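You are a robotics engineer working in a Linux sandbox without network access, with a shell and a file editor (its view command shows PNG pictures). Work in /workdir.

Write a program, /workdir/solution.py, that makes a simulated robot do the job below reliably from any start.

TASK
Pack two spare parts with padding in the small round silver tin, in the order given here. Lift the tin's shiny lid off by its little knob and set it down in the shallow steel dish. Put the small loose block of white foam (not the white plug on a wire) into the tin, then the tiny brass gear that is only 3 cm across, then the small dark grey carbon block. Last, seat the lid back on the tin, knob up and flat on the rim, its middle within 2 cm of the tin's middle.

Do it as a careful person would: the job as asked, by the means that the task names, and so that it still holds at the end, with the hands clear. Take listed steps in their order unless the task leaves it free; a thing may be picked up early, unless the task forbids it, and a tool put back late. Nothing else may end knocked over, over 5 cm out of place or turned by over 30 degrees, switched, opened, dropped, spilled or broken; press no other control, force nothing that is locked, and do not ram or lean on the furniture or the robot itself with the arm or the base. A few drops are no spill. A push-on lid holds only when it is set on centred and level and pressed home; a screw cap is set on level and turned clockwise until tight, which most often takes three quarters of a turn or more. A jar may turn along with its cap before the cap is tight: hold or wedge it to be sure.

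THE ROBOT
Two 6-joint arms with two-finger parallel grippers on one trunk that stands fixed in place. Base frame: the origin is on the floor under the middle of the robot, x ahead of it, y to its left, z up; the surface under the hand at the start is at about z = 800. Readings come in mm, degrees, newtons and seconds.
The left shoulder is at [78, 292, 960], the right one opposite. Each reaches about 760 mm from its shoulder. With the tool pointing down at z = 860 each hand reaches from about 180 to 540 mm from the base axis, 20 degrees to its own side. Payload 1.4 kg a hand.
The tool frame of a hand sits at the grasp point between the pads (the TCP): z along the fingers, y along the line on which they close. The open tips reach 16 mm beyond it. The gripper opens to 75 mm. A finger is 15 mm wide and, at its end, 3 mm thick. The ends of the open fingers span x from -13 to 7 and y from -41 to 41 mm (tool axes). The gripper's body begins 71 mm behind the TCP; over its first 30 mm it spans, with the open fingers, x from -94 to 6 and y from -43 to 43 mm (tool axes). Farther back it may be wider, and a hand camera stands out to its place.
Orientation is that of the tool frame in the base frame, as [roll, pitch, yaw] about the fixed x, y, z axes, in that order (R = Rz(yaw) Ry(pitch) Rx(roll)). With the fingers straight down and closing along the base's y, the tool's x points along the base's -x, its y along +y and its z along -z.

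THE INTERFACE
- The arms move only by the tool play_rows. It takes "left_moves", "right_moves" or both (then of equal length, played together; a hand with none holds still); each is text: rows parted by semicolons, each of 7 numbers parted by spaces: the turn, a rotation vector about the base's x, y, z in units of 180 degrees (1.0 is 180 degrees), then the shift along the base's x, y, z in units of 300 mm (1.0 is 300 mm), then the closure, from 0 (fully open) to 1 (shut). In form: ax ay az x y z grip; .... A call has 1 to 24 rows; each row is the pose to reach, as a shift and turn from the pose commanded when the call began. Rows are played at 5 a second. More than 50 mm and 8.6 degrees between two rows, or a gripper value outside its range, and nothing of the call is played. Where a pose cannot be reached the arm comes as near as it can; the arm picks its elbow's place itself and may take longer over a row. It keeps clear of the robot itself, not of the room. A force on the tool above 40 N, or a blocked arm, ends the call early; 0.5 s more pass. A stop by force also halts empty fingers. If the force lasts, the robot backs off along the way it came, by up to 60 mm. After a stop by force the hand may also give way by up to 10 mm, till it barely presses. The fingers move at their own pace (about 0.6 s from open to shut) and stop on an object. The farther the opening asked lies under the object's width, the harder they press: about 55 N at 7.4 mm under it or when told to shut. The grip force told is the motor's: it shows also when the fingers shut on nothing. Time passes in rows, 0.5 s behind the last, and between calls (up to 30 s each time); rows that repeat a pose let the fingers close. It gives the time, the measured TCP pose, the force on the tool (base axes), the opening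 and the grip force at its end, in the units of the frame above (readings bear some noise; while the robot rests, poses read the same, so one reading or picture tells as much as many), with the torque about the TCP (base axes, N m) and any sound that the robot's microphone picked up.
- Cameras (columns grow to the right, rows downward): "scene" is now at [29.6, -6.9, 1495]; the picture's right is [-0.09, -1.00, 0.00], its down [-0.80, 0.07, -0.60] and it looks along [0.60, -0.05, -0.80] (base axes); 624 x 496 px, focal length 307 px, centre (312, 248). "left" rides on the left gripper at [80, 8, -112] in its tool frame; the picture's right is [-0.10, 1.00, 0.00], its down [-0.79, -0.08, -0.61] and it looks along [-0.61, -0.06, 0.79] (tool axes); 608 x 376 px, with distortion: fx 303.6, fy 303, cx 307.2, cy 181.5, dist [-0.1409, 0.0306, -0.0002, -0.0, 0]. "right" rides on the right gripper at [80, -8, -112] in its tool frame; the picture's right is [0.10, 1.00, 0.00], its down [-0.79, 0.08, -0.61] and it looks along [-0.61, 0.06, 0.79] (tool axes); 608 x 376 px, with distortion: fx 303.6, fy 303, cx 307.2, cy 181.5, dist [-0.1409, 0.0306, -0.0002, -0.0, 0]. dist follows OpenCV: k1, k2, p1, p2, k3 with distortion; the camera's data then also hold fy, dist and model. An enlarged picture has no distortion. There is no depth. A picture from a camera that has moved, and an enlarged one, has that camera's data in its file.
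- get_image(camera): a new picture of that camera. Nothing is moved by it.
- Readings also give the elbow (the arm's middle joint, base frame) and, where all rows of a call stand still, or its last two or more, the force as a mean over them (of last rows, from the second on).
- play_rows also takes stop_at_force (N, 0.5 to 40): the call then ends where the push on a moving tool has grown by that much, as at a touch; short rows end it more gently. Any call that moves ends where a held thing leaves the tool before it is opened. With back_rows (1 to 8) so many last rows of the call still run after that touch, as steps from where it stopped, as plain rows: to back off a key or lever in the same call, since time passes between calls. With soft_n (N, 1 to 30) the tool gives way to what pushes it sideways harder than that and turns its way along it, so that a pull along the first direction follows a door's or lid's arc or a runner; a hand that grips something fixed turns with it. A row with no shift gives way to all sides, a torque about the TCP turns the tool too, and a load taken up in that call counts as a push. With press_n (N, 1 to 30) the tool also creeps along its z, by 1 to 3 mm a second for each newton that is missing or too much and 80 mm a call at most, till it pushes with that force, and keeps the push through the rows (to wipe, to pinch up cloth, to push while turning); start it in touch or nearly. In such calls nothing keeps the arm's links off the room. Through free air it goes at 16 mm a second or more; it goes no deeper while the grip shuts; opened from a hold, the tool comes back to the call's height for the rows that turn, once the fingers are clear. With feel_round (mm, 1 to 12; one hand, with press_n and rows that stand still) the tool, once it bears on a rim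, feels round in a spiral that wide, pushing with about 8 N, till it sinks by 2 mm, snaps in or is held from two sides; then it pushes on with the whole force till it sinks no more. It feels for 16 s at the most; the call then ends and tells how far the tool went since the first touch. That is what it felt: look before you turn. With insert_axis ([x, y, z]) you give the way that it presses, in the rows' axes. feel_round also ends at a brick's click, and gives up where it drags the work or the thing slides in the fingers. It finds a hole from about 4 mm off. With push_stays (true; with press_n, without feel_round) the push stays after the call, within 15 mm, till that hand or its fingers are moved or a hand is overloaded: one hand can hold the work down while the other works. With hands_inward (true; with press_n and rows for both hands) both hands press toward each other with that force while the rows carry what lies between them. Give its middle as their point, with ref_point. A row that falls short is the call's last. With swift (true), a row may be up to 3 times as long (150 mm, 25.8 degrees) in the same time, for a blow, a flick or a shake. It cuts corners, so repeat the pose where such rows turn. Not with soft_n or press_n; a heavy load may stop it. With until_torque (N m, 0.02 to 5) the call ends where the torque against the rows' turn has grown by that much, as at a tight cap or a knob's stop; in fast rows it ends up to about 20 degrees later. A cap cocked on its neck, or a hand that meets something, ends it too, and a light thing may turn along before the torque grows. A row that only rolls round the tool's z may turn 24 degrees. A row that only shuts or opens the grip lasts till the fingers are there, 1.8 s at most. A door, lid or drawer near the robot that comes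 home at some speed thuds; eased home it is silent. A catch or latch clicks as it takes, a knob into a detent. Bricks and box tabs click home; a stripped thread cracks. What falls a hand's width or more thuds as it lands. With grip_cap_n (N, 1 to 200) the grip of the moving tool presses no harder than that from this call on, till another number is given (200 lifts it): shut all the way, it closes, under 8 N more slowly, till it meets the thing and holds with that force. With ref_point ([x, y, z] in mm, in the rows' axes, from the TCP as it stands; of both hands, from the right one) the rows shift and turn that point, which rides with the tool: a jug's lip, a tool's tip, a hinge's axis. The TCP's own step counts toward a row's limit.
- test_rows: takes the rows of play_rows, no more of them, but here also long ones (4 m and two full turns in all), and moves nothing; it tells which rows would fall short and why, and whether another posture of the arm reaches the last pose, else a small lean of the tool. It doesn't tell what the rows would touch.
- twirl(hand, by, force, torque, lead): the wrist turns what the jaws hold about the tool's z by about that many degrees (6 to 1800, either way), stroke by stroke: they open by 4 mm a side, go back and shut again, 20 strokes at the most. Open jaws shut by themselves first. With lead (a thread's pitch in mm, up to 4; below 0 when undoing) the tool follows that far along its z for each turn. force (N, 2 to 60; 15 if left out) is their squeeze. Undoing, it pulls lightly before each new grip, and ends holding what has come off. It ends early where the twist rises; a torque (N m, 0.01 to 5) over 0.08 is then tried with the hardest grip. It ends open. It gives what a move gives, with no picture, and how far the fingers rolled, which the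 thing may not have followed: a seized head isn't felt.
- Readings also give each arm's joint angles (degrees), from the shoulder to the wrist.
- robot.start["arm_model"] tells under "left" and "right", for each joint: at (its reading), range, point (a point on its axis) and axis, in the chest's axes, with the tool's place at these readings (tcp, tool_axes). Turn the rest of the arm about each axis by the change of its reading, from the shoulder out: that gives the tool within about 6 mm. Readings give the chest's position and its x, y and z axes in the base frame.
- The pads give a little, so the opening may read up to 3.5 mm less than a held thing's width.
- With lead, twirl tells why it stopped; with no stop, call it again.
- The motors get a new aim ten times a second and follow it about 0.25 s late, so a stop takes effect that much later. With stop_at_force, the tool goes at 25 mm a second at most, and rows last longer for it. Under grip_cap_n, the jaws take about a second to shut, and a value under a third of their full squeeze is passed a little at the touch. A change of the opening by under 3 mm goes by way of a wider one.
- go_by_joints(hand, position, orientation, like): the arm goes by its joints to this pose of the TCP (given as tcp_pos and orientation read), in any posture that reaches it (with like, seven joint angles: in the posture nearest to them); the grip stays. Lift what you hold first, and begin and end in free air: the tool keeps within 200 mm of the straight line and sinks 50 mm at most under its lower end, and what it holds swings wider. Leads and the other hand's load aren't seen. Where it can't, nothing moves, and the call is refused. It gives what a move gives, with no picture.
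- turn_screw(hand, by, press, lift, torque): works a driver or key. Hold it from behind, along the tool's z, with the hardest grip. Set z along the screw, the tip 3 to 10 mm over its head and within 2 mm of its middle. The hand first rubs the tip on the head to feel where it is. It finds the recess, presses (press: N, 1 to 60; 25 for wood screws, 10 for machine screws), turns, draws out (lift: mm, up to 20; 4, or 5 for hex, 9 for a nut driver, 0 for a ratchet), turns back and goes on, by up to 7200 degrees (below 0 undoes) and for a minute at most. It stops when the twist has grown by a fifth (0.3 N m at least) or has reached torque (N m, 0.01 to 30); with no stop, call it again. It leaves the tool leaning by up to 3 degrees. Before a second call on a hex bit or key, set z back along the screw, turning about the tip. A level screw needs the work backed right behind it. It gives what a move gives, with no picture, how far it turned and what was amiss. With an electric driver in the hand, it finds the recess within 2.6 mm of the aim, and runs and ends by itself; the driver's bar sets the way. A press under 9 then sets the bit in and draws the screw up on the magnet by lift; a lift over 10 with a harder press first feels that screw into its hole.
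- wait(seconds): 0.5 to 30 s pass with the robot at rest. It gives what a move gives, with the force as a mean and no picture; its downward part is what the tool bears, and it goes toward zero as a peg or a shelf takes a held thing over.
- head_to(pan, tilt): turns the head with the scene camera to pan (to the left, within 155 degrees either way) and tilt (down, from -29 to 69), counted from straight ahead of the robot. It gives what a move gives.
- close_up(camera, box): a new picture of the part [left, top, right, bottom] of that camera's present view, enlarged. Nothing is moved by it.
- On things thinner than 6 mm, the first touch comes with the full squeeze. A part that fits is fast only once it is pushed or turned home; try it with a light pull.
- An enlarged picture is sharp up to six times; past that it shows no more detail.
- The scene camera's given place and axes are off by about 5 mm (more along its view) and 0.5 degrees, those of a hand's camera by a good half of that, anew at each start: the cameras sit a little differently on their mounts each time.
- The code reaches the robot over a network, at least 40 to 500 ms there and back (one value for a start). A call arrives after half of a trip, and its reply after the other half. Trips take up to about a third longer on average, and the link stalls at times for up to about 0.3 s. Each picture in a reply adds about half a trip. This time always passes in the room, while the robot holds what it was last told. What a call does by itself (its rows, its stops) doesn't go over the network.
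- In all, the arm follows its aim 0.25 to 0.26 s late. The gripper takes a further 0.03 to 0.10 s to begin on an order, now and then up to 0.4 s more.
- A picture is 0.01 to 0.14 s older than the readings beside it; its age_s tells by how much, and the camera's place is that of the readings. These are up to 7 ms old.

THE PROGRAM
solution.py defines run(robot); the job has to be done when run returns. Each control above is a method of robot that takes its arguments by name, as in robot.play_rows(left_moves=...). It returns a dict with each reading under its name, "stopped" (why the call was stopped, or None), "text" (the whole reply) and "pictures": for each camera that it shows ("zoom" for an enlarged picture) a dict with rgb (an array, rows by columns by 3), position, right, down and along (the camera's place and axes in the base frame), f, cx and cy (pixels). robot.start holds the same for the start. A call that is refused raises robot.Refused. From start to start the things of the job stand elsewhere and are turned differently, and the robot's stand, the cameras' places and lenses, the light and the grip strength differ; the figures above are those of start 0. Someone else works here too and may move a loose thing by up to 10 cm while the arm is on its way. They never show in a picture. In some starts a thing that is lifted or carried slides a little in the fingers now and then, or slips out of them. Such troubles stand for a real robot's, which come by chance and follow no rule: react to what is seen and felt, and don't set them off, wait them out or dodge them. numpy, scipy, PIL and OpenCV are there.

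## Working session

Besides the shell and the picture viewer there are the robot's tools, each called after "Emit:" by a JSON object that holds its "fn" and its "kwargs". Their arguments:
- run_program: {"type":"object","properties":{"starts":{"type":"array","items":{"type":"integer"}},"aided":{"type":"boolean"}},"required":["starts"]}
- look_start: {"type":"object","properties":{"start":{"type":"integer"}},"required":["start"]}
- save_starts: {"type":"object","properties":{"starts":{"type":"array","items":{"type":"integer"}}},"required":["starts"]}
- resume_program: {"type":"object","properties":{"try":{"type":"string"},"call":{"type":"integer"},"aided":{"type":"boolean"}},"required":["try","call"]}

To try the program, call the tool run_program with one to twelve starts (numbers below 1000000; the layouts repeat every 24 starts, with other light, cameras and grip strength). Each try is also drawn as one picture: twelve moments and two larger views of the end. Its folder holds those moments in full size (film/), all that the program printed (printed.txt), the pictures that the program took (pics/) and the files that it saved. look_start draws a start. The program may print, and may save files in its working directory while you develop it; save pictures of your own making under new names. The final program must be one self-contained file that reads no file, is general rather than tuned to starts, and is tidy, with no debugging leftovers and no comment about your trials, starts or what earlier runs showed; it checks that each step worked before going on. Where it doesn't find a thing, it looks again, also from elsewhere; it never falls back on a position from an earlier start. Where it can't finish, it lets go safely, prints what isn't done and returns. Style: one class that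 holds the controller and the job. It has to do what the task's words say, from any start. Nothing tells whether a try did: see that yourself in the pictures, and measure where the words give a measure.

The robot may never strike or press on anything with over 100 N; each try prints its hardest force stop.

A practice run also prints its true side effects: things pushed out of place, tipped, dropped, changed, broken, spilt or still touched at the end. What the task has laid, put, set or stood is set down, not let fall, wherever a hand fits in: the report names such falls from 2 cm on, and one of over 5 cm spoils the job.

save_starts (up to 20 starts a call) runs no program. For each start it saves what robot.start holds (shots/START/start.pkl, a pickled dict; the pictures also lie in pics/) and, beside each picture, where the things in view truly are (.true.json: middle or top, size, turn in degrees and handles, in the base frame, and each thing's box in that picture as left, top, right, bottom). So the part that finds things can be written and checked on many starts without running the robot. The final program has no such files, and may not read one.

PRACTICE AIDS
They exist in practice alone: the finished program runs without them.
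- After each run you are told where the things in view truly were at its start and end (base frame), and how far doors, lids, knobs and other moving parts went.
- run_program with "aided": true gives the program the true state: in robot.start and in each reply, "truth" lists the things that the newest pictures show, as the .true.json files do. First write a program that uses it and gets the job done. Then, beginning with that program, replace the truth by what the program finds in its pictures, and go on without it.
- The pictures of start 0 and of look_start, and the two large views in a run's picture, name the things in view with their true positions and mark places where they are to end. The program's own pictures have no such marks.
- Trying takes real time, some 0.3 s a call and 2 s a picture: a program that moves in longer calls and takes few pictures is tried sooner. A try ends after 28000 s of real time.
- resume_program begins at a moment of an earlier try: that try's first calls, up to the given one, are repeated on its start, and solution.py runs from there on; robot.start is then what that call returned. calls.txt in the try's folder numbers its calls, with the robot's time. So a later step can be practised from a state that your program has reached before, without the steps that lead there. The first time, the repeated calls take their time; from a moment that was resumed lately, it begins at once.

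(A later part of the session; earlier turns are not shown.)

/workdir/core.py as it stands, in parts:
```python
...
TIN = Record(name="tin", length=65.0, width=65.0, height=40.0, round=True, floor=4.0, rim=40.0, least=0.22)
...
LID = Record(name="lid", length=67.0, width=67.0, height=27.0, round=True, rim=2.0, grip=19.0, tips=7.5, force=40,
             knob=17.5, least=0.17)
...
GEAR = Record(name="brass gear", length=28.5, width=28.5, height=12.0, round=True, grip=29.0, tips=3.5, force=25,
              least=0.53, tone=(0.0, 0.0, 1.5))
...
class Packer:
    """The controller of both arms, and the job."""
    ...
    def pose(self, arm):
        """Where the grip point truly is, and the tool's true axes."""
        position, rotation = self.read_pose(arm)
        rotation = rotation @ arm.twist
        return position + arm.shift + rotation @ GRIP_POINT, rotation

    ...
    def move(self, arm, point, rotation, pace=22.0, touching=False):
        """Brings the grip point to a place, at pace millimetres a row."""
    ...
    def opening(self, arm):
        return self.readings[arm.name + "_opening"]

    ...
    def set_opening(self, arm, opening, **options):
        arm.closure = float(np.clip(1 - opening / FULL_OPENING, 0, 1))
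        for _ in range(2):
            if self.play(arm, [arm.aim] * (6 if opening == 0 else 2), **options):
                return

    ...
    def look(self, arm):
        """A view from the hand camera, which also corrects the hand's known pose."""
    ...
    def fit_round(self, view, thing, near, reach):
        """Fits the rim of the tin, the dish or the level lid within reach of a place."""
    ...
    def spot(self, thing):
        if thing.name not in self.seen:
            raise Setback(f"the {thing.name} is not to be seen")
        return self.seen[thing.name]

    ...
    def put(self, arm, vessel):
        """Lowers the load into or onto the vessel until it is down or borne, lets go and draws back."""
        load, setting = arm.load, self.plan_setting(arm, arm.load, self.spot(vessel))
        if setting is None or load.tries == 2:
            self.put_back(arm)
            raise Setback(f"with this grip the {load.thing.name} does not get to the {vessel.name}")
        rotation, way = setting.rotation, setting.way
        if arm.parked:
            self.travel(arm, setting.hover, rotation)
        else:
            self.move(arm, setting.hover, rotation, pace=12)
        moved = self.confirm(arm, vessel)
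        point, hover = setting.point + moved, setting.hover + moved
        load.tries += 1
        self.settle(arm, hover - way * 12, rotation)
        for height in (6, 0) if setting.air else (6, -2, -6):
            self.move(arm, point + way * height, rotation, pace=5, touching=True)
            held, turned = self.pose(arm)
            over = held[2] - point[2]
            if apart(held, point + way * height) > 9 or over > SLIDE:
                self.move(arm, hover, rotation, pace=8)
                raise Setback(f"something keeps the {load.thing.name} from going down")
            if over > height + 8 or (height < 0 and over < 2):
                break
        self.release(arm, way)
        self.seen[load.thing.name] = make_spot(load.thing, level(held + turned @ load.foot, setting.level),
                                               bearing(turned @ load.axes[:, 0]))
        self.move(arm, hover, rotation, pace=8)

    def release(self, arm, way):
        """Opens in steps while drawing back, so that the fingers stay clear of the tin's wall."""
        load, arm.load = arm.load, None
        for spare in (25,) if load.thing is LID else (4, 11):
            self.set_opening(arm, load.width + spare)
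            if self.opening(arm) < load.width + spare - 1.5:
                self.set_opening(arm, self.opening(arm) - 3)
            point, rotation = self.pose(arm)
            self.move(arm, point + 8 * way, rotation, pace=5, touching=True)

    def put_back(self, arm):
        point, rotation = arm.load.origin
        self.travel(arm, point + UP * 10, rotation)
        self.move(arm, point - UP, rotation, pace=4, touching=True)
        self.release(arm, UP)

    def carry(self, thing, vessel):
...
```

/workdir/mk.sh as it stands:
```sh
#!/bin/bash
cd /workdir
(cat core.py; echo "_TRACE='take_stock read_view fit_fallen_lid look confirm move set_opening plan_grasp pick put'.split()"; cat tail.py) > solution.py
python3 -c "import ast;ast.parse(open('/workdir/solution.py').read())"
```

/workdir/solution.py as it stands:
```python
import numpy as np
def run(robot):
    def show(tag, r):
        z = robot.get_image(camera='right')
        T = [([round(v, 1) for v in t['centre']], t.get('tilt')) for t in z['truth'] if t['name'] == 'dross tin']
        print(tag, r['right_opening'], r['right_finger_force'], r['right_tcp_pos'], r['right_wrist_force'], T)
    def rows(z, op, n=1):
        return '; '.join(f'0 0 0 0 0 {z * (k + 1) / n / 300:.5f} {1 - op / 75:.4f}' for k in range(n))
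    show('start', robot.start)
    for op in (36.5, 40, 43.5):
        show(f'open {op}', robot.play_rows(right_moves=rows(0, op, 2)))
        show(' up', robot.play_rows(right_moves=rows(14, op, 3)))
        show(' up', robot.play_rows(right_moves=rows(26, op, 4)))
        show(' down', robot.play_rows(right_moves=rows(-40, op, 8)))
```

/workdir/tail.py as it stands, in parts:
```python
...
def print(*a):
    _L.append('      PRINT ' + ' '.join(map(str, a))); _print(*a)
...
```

Emit:
{"fn": "resume_program", "kwargs": {"try": "runs/027_start140", "call": 104, "aided": true}}

```text
start 140: the program ran to its end; ended at 248 s after 25 calls; force stops 0; side effects: dross tin is still touched; picture: runs/032_start140/film.png
truly, at the start (base frame, mm): plug middle [360.0, -50.0, 853.0], turned 180.0 degrees; steel parts dish middle [500.0, -80.0, 821.0], turned 180.0 degrees; foam piece middle [325.0, -189.0, 809.0]; dross tin middle [360.0, -50.0, 820.0], turned 180.0 degrees; brass pinion middle [261.0, 135.0, 806.0], turned -16.0 degrees; carbon brush middle [321.0, 171.0, 804.0], turned -153.0 degrees; output shaft middle [346.0, -262.0, 850.0], turned to -0.0 degrees (shut -2.0, open 2.0); worm gearbox middle [366.0, -319.0, 859.0], turned -164.0 degrees; output shaft middle [519.0, -196.0, 850.0], turned to -0.0 degrees (shut -2.0, open 2.0); output shaft middle [468.0, -326.0, 850.0], turned to -0.0 degrees (shut -2.0, open 2.0); worm gearbox middle [525.0, -257.0, 859.0], turned -178.0 degrees; worm gearbox middle [491.0, -383.0, 859.0], turned -162.0 degrees; white connector middle [576.0, -182.0, 808.0], turned -108.0 degrees; worm gearbox middle [363.0, -504.0, 859.0], turned -80.0 degrees; output shaft middle [364.0, -507.0, 850.0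], turned to 0.0 degrees (shut -2.0, open 2.0); output shaft middle [680.0, -186.0, 850.0], turned to -0.0 degrees (shut -2.0, open 2.0)
truly, at the end (base frame, mm): plug middle [506.0, -88.0, 827.0], turned 167.0 degrees; steel parts dish middle [500.0, -80.0, 821.0], turned 180.0 degrees; foam piece middle [349.0, -62.0, 813.0]; dross tin middle [356.0, -53.0, 820.0], turned 178.0 degrees; brass pinion middle [368.0, -48.0, 810.0], turned -36.0 degrees; carbon brush middle [321.0, 171.0, 804.0], turned -153.0 degrees; output shaft middle [346.0, -262.0, 850.0], turned to -0.0 degrees (shut -2.0, open 2.0); white connector middle [576.0, -182.0, 808.0], turned -108.0 degrees; worm gearbox middle [525.0, -257.0, 859.0], turned -178.0 degrees; worm gearbox middle [366.0, -319.0, 859.0], turned -164.0 degrees; output shaft middle [468.0, -326.0, 850.0], turned to -0.0 degrees (shut -2.0, open 2.0); sensor lead middle [670.0, -37.0, 812.0]; output shaft middle [680.0, -186.0, 850.0], turned to -0.0 degrees (shut -2.0, open 2.0); worm gearbox middle [491.0, -383.0, 859.0], turned -162.0 degrees; grease tub middle [674.0, 126.0, 838.0], turned 180.0 degrees; worm gearbox middle [671.0, -247.0, 859.0], turned 168.0 degrees
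truly, parts that move: output shaft turns from -2 (shut) to 2 (open) degrees: -0 at the start, -0 to -0 on the way, -0 at the end; output shaft turns from -2 (shut) to 2 (open) degrees: -0 at the start, -0 to -0 on the way, -0 at the end; output shaft turns from -2 (shut) to 2 (open) degrees: -0 at the start, -0 to -0 on the way, -0 at the end; output shaft turns from -2 (shut) to 2 (open) degrees: 0 at the start, 0 to 0 on the way, 0 at the end; output shaft turns from -2 (shut) to 2 (open) degrees: -0 at the start, -0 to -0 on the way, -0 at the end
start 32.9 0.0 [363.7, -46.9, 834.5] [0.3, -0.5, 1.2] [([360.0, -49.0, 820.0], 0)]
open 36.5 35.4 0.0 [363.6, -46.4, 834.3] [0.7, -0.5, 3.7] [([361.0, -49.0, 820.0], 1)]
 up 36.9 0.1 [359.0, -50.6, 836.8] [-0.5, 0.1, -2.7] [([359.0, -51.0, 820.0], 0)]
 up 36.9 0.1 [359.1, -51.0, 862.2] [0.1, 0.2, -3.4] [([359.0, -51.0, 820.0], 0)]
 down 36.6 0.0 [364.0, -45.8, 840.5] [-0.3, -1.1, 4.9] [([360.0, -50.0, 821.0], 2)]
open 40 37.1 0.0 [363.1, -46.1, 840.7] [-1.7, -0.9, -0.9] [([360.0, -51.0, 820.0], 1)]
 up 37.1 0.1 [363.1, -46.5, 840.9] [0.5, 0.6, -1.1] [([360.0, -51.0, 820.0], 0)]
 up 37.1 0.1 [356.2, -52.2, 860.4] [0.6, 0.5, -3.8] [([352.0, -57.0, 839.0], 2)]
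 down 37.5 0.1 [359.0, -48.9, 840.5] [-1.2, -1.8, 7.6] [([356.0, -54.0, 821.0], 1)]
open 43.5 37.6 0.1 [358.7, -49.3, 841.0] [-1.3, -0.6, 0.5] [([356.0, -54.0, 820.0], 0)]
 up 37.9 0.1 [359.1, -50.7, 841.4] [-2.4, -1.8, -0.8] [([355.0, -54.0, 820.0], 1)]
 up 38.3 0.1 [356.7, -52.3, 859.7] [0.0, 0.1, -3.3] [([352.0, -56.0, 838.0], 2)]
 down 38.1 0.0 [359.1, -48.6, 840.5] [-1.2, -1.8, 9.0] [([356.0, -53.0, 820.0], 0)]
```

```bash
cd /workdir && cp core.py core_v8.py && python3 - <<'EOF'
s=open('core.py').read()
old=s[s.index("        self.move(arm, hover, rotation, pace=8)\n\n    def release("):s.index("    def put_back(")]
new='''        self.move(arm, hover, rotation, pace=8)
        for _ in range(2):
            if load.thing is LID or not self.lifts_tin(arm, hover - point):
                break
            self.move(arm, point + way * 4, rotation, pace=5, touching=True)
            self.set_opening(arm, max(self.opening(arm) - 5, load.width + 1))
            self.move(arm, hover, rotation, pace=8)

    def release(self, arm, way):
        """Opens in steps while drawing back, no wider than the tin's wall allows."""
        load, arm.load = arm.load, None
        for spare in (25,) if load.thing is LID else (4, 11) if load.width < 20 else (4,):
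            self.set_opening(arm, load.width + spare)
            if self.opening(arm) < load.width + spare - 1.5:
                self.set_opening(arm, self.opening(arm) - 3)
            point, rotation = self.pose(arm)
            self.move(arm, point + 8 * way, rotation, pace=5, touching=True)

    def lifts_tin(self, arm, lift):
        """Whether the tin is wedged on the fingers and has come up with them."""
        view, at = self.look(arm), self.spot(TIN).at
        standing, *hanging = (self.fit_round(view, TIN, at + share * lift, 12).score for share in (0, 0.7, 0.85, 1))
        return max(hanging) > max(standing, TIN.least - 0.07)

'''
s=s.replace(old,new); open('core.py','w').write(s)
EOF
cat > wedge.py <<'EOF'


_rel, _lt = Packer.release, Packer.lifts_tin
def _wedge(self, arm, way):
    load = arm.load
    if load.thing is LID: return _rel(self, arm, way)
    arm.load = None
    self.set_opening(arm, load.width + 4)
    point, rotation = self.pose(arm)
    self.move(arm, point + (8 if load.thing is GEAR else 2) * way, rotation, pace=5, touching=True)
    for op in np.arange(load.width + 9, 56, 4):
        self.set_opening(arm, op)
        if self.opening(arm) < op - 1.2: break
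def _lifts(self, arm, lift):
    fits, fr = [], self.fit_round
    self.fit_round = lambda *a: fits.append(fr(*a)) or fits[-1]
    r = _lt(self, arm, lift); del self.fit_round
    T = [[round(v) for v in t['centre']] + [t.get('tilt')] for t in self.readings.get('truth', []) if t['name'] == 'dross tin']
    print('LIFT', self.handled[-1].name[:4], bool(r), [round(float(f.score), 2) for f in fits], T, self.opening(arm))
    return r
Packer.lifts_tin = _lifts
if _WEDGE: Packer.release = _wedge
EOF
./mk.sh; (echo; echo "_WEDGE = True"; cat wedge.py) >> solution.py; python3 -c "import ast;ast.parse(open('solution.py').read())"
```

```text
(no output)
```

Emit:
{"fn": "run_program", "kwargs": {"starts": [140,138,121], "aided": true}}

```text
start 140: the program ran to its end; ended at 392 s after 190 calls; force stops 0; side effects: none; picture: runs/033_start140/film.png
truly, at the start (base frame, mm): plug middle [360.0, -50.0, 853.0], turned 180.0 degrees; steel parts dish middle [500.0, -80.0, 821.0], turned 180.0 degrees; foam piece middle [325.0, -189.0, 809.0]; dross tin middle [360.0, -50.0, 820.0], turned 180.0 degrees; brass pinion middle [261.0, 135.0, 806.0], turned -16.0 degrees; carbon brush middle [321.0, 171.0, 804.0], turned -153.0 degrees; output shaft middle [346.0, -262.0, 850.0], turned to -0.0 degrees (shut -2.0, open 2.0); worm gearbox middle [366.0, -319.0, 859.0], turned -164.0 degrees; output shaft middle [519.0, -196.0, 850.0], turned to -0.0 degrees (shut -2.0, open 2.0); output shaft middle [468.0, -326.0, 850.0], turned to -0.0 degrees (shut -2.0, open 2.0); worm gearbox middle [525.0, -257.0, 859.0], turned -178.0 degrees; worm gearbox middle [491.0, -383.0, 859.0], turned -162.0 degrees; white connector middle [576.0, -182.0, 808.0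], turned -108.0 degrees; worm gearbox middle [363.0, -504.0, 859.0], turned -80.0 degrees; output shaft middle [364.0, -507.0, 850.0], turned to 0.0 degrees (shut -2.0, open 2.0); output shaft middle [680.0, -186.0, 850.0], turned to -0.0 degrees (shut -2.0, open 2.0)
truly, at the end (base frame, mm): plug middle [357.0, -53.0, 853.0], turned -179.0 degrees; steel parts dish middle [500.0, -80.0, 821.0], turned 180.0 degrees; foam piece middle [343.0, -52.0, 813.0]; dross tin middle [359.0, -52.0, 820.0], turned 168.0 degrees; worm gearbox middle [366.0, -319.0, 859.0], turned -164.0 degrees; output shaft middle [346.0, -262.0, 850.0], turned to -0.0 degrees (shut -2.0, open 2.0); worm gearbox middle [363.0, -504.0, 859.0], turned -80.0 degrees; output shaft middle [468.0, -326.0, 850.0], turned to -0.0 degrees (shut -2.0, open 2.0); output shaft middle [364.0, -507.0, 850.0], turned to 0.0 degrees (shut -2.0, open 2.0); worm gearbox middle [491.0, -383.0, 859.0], turned -162.0 degrees; output shaft middle [282.0, -561.0, 850.0], turned to -0.0 degrees (shut -2.0, open 2.0); worm gearbox middle [525.0, -257.0, 859.0], turned -178.0 degrees; output shaft middle [519.0, -196.0, 850.0], turned to -0.0 degrees (shut -2.0, open 2.0); worm gearbox middle [271.0, -621.0, 859.0], turned 166.0 degrees; gear motor middle [394.0, -627.0, 922.0], turned -172.0 degrees; output shaft middle [607.0, -310.0, 850.0], turned to -0.0 degrees (shut -2.0, open 2.0)
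truly, parts that move: output shaft turns from -2 (shut) to 2 (open) degrees: -0 at the start, -0 to -0 on the way, -0 at the end; output shaft turns from -2 (shut) to 2 (open) degrees: -0 at the start, -0 to -0 on the way, -0 at the end; output shaft turns from -2 (shut) to 2 (open) degrees: -0 at the start, -0 to -0 on the way, -0 at the end; output shaft turns from -2 (shut) to 2 (open) degrees: 0 at the start, 0 to 0 on the way, 0 at the end; output shaft turns from -2 (shut) to 2 (open) degrees: -0 at the start, -0 to -0 on the way, -0 at the end; output shaft turns from -2 (shut) to 2 (open) degrees: -0 at the start, -0 to -0 on the way, -0 at the end; output shaft turns from -2 (shut) to 2 (open) degrees: -0 at the start, -0 to -0 on the way, -0 at the end; output shaft turns from -2 (shut) to 2 (open) degrees: -0 at the start, -0 to -0 on the way, -0 at the end
LIFT foam False [0.6, -0.22, -0.12, -0.0] [[359, -49, 820, 0]] 35.6
LIFT bras True [-0.49, 0.2, 0.13, 0.04] [[355, -51, 858, 3]] 49.5
LIFT bras True [-0.64, 0.1, 0.27, 0.12] [[353, -54, 869, 1]] 43.5
LIFT carb True [-0.32, 0.21, 0.3, 0.18] [[353, -56, 860, 2]] 43.1
LIFT carb False [0.48, -0.03, -0.08, 0.03] [[359, -52, 820, 0]] 39.2
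The foam, the gear and the carbon block are in the tin, and the lid is on.

start 138: the program ran to its end; ended at 460 s after 200 calls; force stops 0; side effects: none; picture: runs/033_start138/film.png
truly, at the start (base frame, mm): plug middle [460.0, -50.0, 853.0], turned 180.0 degrees; steel parts dish middle [582.0, -27.0, 821.0], turned -1.0 degrees; foam piece middle [425.0, -189.0, 809.0]; dross tin middle [460.0, -50.0, 820.0], turned 180.0 degrees; brass pinion middle [471.0, 159.0, 806.0], turned -117.0 degrees; carbon brush middle [526.0, 200.0, 804.0], turned 42.0 degrees; output shaft middle [446.0, -262.0, 850.0], turned to -0.0 degrees (shut -2.0, open 2.0); worm gearbox middle [466.0, -319.0, 859.0], turned -164.0 degrees; output shaft middle [568.0, -326.0, 850.0], turned to -0.0 degrees (shut -2.0, open 2.0); worm gearbox middle [625.0, -257.0, 859.0], turned -178.0 degrees
truly, at the end (base frame, mm): plug middle [465.0, -41.0, 853.0], turned 180.0 degrees; steel parts dish middle [582.0, -27.0, 821.0], turned -1.0 degrees; foam piece middle [461.0, -29.0, 813.0]; dross tin middle [461.0, -45.0, 820.0], turned 171.0 degrees; brass pinion middle [463.0, -52.0, 810.0], turned -157.0 degrees; carbon brush middle [464.0, -50.0, 822.0], turned -39.0 degrees; output shaft middle [446.0, -262.0, 850.0], turned to -0.0 degrees (shut -2.0, open 2.0); worm gearbox middle [466.0, -319.0, 859.0], turned -164.0 degrees; worm gearbox middle [463.0, -504.0, 859.0], turned -80.0 degrees; output shaft middle [382.0, -561.0, 850.0], turned to -0.0 degrees (shut -2.0, open 2.0); output shaft middle [464.0, -507.0, 850.0], turned to 0.0 degrees (shut -2.0, open 2.0); worm gearbox middle [371.0, -621.0, 859.0], turned 166.0 degrees; worm gearbox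 middle [591.0, -383.0, 859.0], turned -162.0 degrees; worm gearbox middle [625.0, -257.0, 859.0], turned -178.0 degrees; output shaft middle [619.0, -196.0, 850.0], turned to -0.0 degrees (shut -2.0, open 2.0); gear motor middle [494.0, -627.0, 922.0], turned -172.0 degrees
truly, parts that move: output shaft turns from -2 (shut) to 2 (open) degrees: -0 at the start, -0 to -0 on the way, -0 at the end; output shaft turns from -2 (shut) to 2 (open) degrees: -0 at the start, -0 to -0 on the way, -0 at the end; output shaft turns from -2 (shut) to 2 (open) degrees: 0 at the start, 0 to 0 on the way, 0 at the end; output shaft turns from -2 (shut) to 2 (open) degrees: -0 at the start, -0 to -0 on the way, -0 at the end; output shaft turns from -2 (shut) to 2 (open) degrees: -0 at the start, -0 to -0 on the way, -0 at the end; output shaft turns from -2 (shut) to 2 (open) degrees: -0 at the start, -0 to -0 on the way, -0 at the end; output shaft turns from -2 (shut) to 2 (open) degrees: -0 at the start, -0 to -0 on the way, -0 at the end
LIFT foam False [0.22, -0.05, -0.04, 0.14] [[466, -45, 820, 0]] 36.2
LIFT bras True [-0.28, 0.39, -0.02, -0.05] [[467, -51, 859, 3]] 49.9
LIFT bras False [0.61, -0.23, -0.26, -0.24] [[466, -50, 820, 0]] 44.8
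LIFT carb True [-0.01, 0.22, -0.03, -0.07] [[460, -45, 849, 2]] 52.0
LIFT carb False [0.64, -0.22, -0.27, -0.27] [[461, -45, 820, 0]] 48.4
The foam, the gear and the carbon block are in the tin, and the lid is on.

start 121: the program ran to its end; ended at 357 s after 191 calls; force stops 0; side effects: none; picture: runs/033_start121/film.png
truly, at the start (base frame, mm): plug middle [410.0, -50.0, 853.0], turned 180.0 degrees; steel parts dish middle [550.0, -80.0, 821.0], turned 180.0 degrees; foam piece middle [375.0, -189.0, 809.0]; dross tin middle [410.0, -50.0, 820.0], turned 180.0 degrees; brass pinion middle [338.0, -30.0, 806.0], turned 153.0 degrees; carbon brush middle [508.0, 72.0, 804.0], turned 44.0 degrees; output shaft middle [396.0, -262.0, 850.0], turned to -0.0 degrees (shut -2.0, open 2.0); worm gearbox middle [416.0, -319.0, 859.0], turned -164.0 degrees; output shaft middle [569.0, -196.0, 850.0], turned to -0.0 degrees (shut -2.0, open 2.0); worm gearbox middle [575.0, -257.0, 859.0], turned -178.0 degrees; worm gearbox middle [541.0, -383.0, 859.0], turned -162.0 degrees; worm gearbox middle [413.0, -504.0, 859.0], turned -80.0 degrees; shaft sleeve middle [644.0, 297.0, 820.0], turned -71.0 degrees; output shaft middle [414.0, -507.0, 850.0], turned to 0.0 degrees (shut -2.0, open 2.0); shaft sleeve middle [645.0, 362.0, 820.0], turned -93.0 degrees; white connector middle [626.0, -182.0, 808.0], turned -108.0 degrees
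truly, at the end (base frame, mm): plug middle [396.0, -58.0, 853.0], turned -179.0 degrees; steel parts dish middle [550.0, -80.0, 821.0], turned 180.0 degrees; foam piece middle [394.0, -73.0, 820.0]; dross tin middle [399.0, -57.0, 820.0], turned 177.0 degrees; brass pinion middle [406.0, -53.0, 810.0], turned -158.0 degrees; carbon brush middle [403.0, -48.0, 823.0], turned 29.0 degrees; worm gearbox middle [416.0, -319.0, 859.0], turned -164.0 degrees; output shaft middle [396.0, -262.0, 850.0], turned to -0.0 degrees (shut -2.0, open 2.0); worm gearbox middle [413.0, -504.0, 859.0], turned -80.0 degrees; output shaft middle [414.0, -507.0, 850.0], turned to 0.0 degrees (shut -2.0, open 2.0); output shaft middle [332.0, -561.0, 850.0], turned to -0.0 degrees (shut -2.0, open 2.0); output shaft middle [518.0, -326.0, 850.0], turned to -0.0 degrees (shut -2.0, open 2.0); worm gearbox middle [541.0, -383.0, 859.0], turned -162.0 degrees; worm gearbox middle [321.0, -621.0, 859.0], turned 166.0 degrees; worm gearbox middle [575.0, -257.0, 859.0], turned -178.0 degrees; gear motor middle [444.0, -627.0, 922.0], turned -172.0 degrees
truly, parts that move: output shaft turns from -2 (shut) to 2 (open) degrees: -0 at the start, -0 to -0 on the way, -0 at the end; output shaft turns from -2 (shut) to 2 (open) degrees: -0 at the start, -0 to -0 on the way, -0 at the end; output shaft turns from -2 (shut) to 2 (open) degrees: 0 at the start, 0 to 0 on the way, 0 at the end; output shaft turns from -2 (shut) to 2 (open) degrees: -0 at the start, -0 to -0 on the way, -0 at the end; output shaft turns from -2 (shut) to 2 (open) degrees: -0 at the start, -0 to -0 on the way, -0 at the end; output shaft turns from -2 (shut) to 2 (open) degrees: -0 at the start, -0 to -0 on the way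, -0 at the end; output shaft turns from -2 (shut) to 2 (open) degrees: -0 at the start, -0 to -0 on the way, -0 at the end
LIFT foam True [-0.66, 0.18, 0.35, 0.12] [[419, -39, 868, 1]] 43.8
LIFT foam False [0.58, -0.16, -0.06, 0.05] [[404, -51, 820, 0]] 38.0
LIFT bras True [-0.31, 0.19, 0.09, -0.1] [[397, -57, 858, 2]] 45.4
LIFT bras False [0.36, -0.16, -0.28, -0.33] [[402, -54, 820, 0]] 40.6
LIFT carb True [-0.29, 0.26, 0.14, 0.1] [[396, -59, 856, 2]] 48.1
LIFT carb False [0.39, -0.07, -0.08, -0.06] [[400, -58, 820, 0]] 43.1
The foam, the gear and the carbon block are in the tin, and the lid is on.
```

```bash
cd /workdir && python3 - <<'EOF'
s=open('core.py').read()
s=s.replace("return max(hanging) > max(standing, TIN.least - 0.07)","return max(hanging) > standing + 0.08")
open('core.py','w').write(s)
EOF
sed -i 's/plan_grasp pick put/plan_grasp pick put lifts_tin/' mk.sh && ./mk.sh && cp core.py core_v9.py
```

```text
(no output)
```

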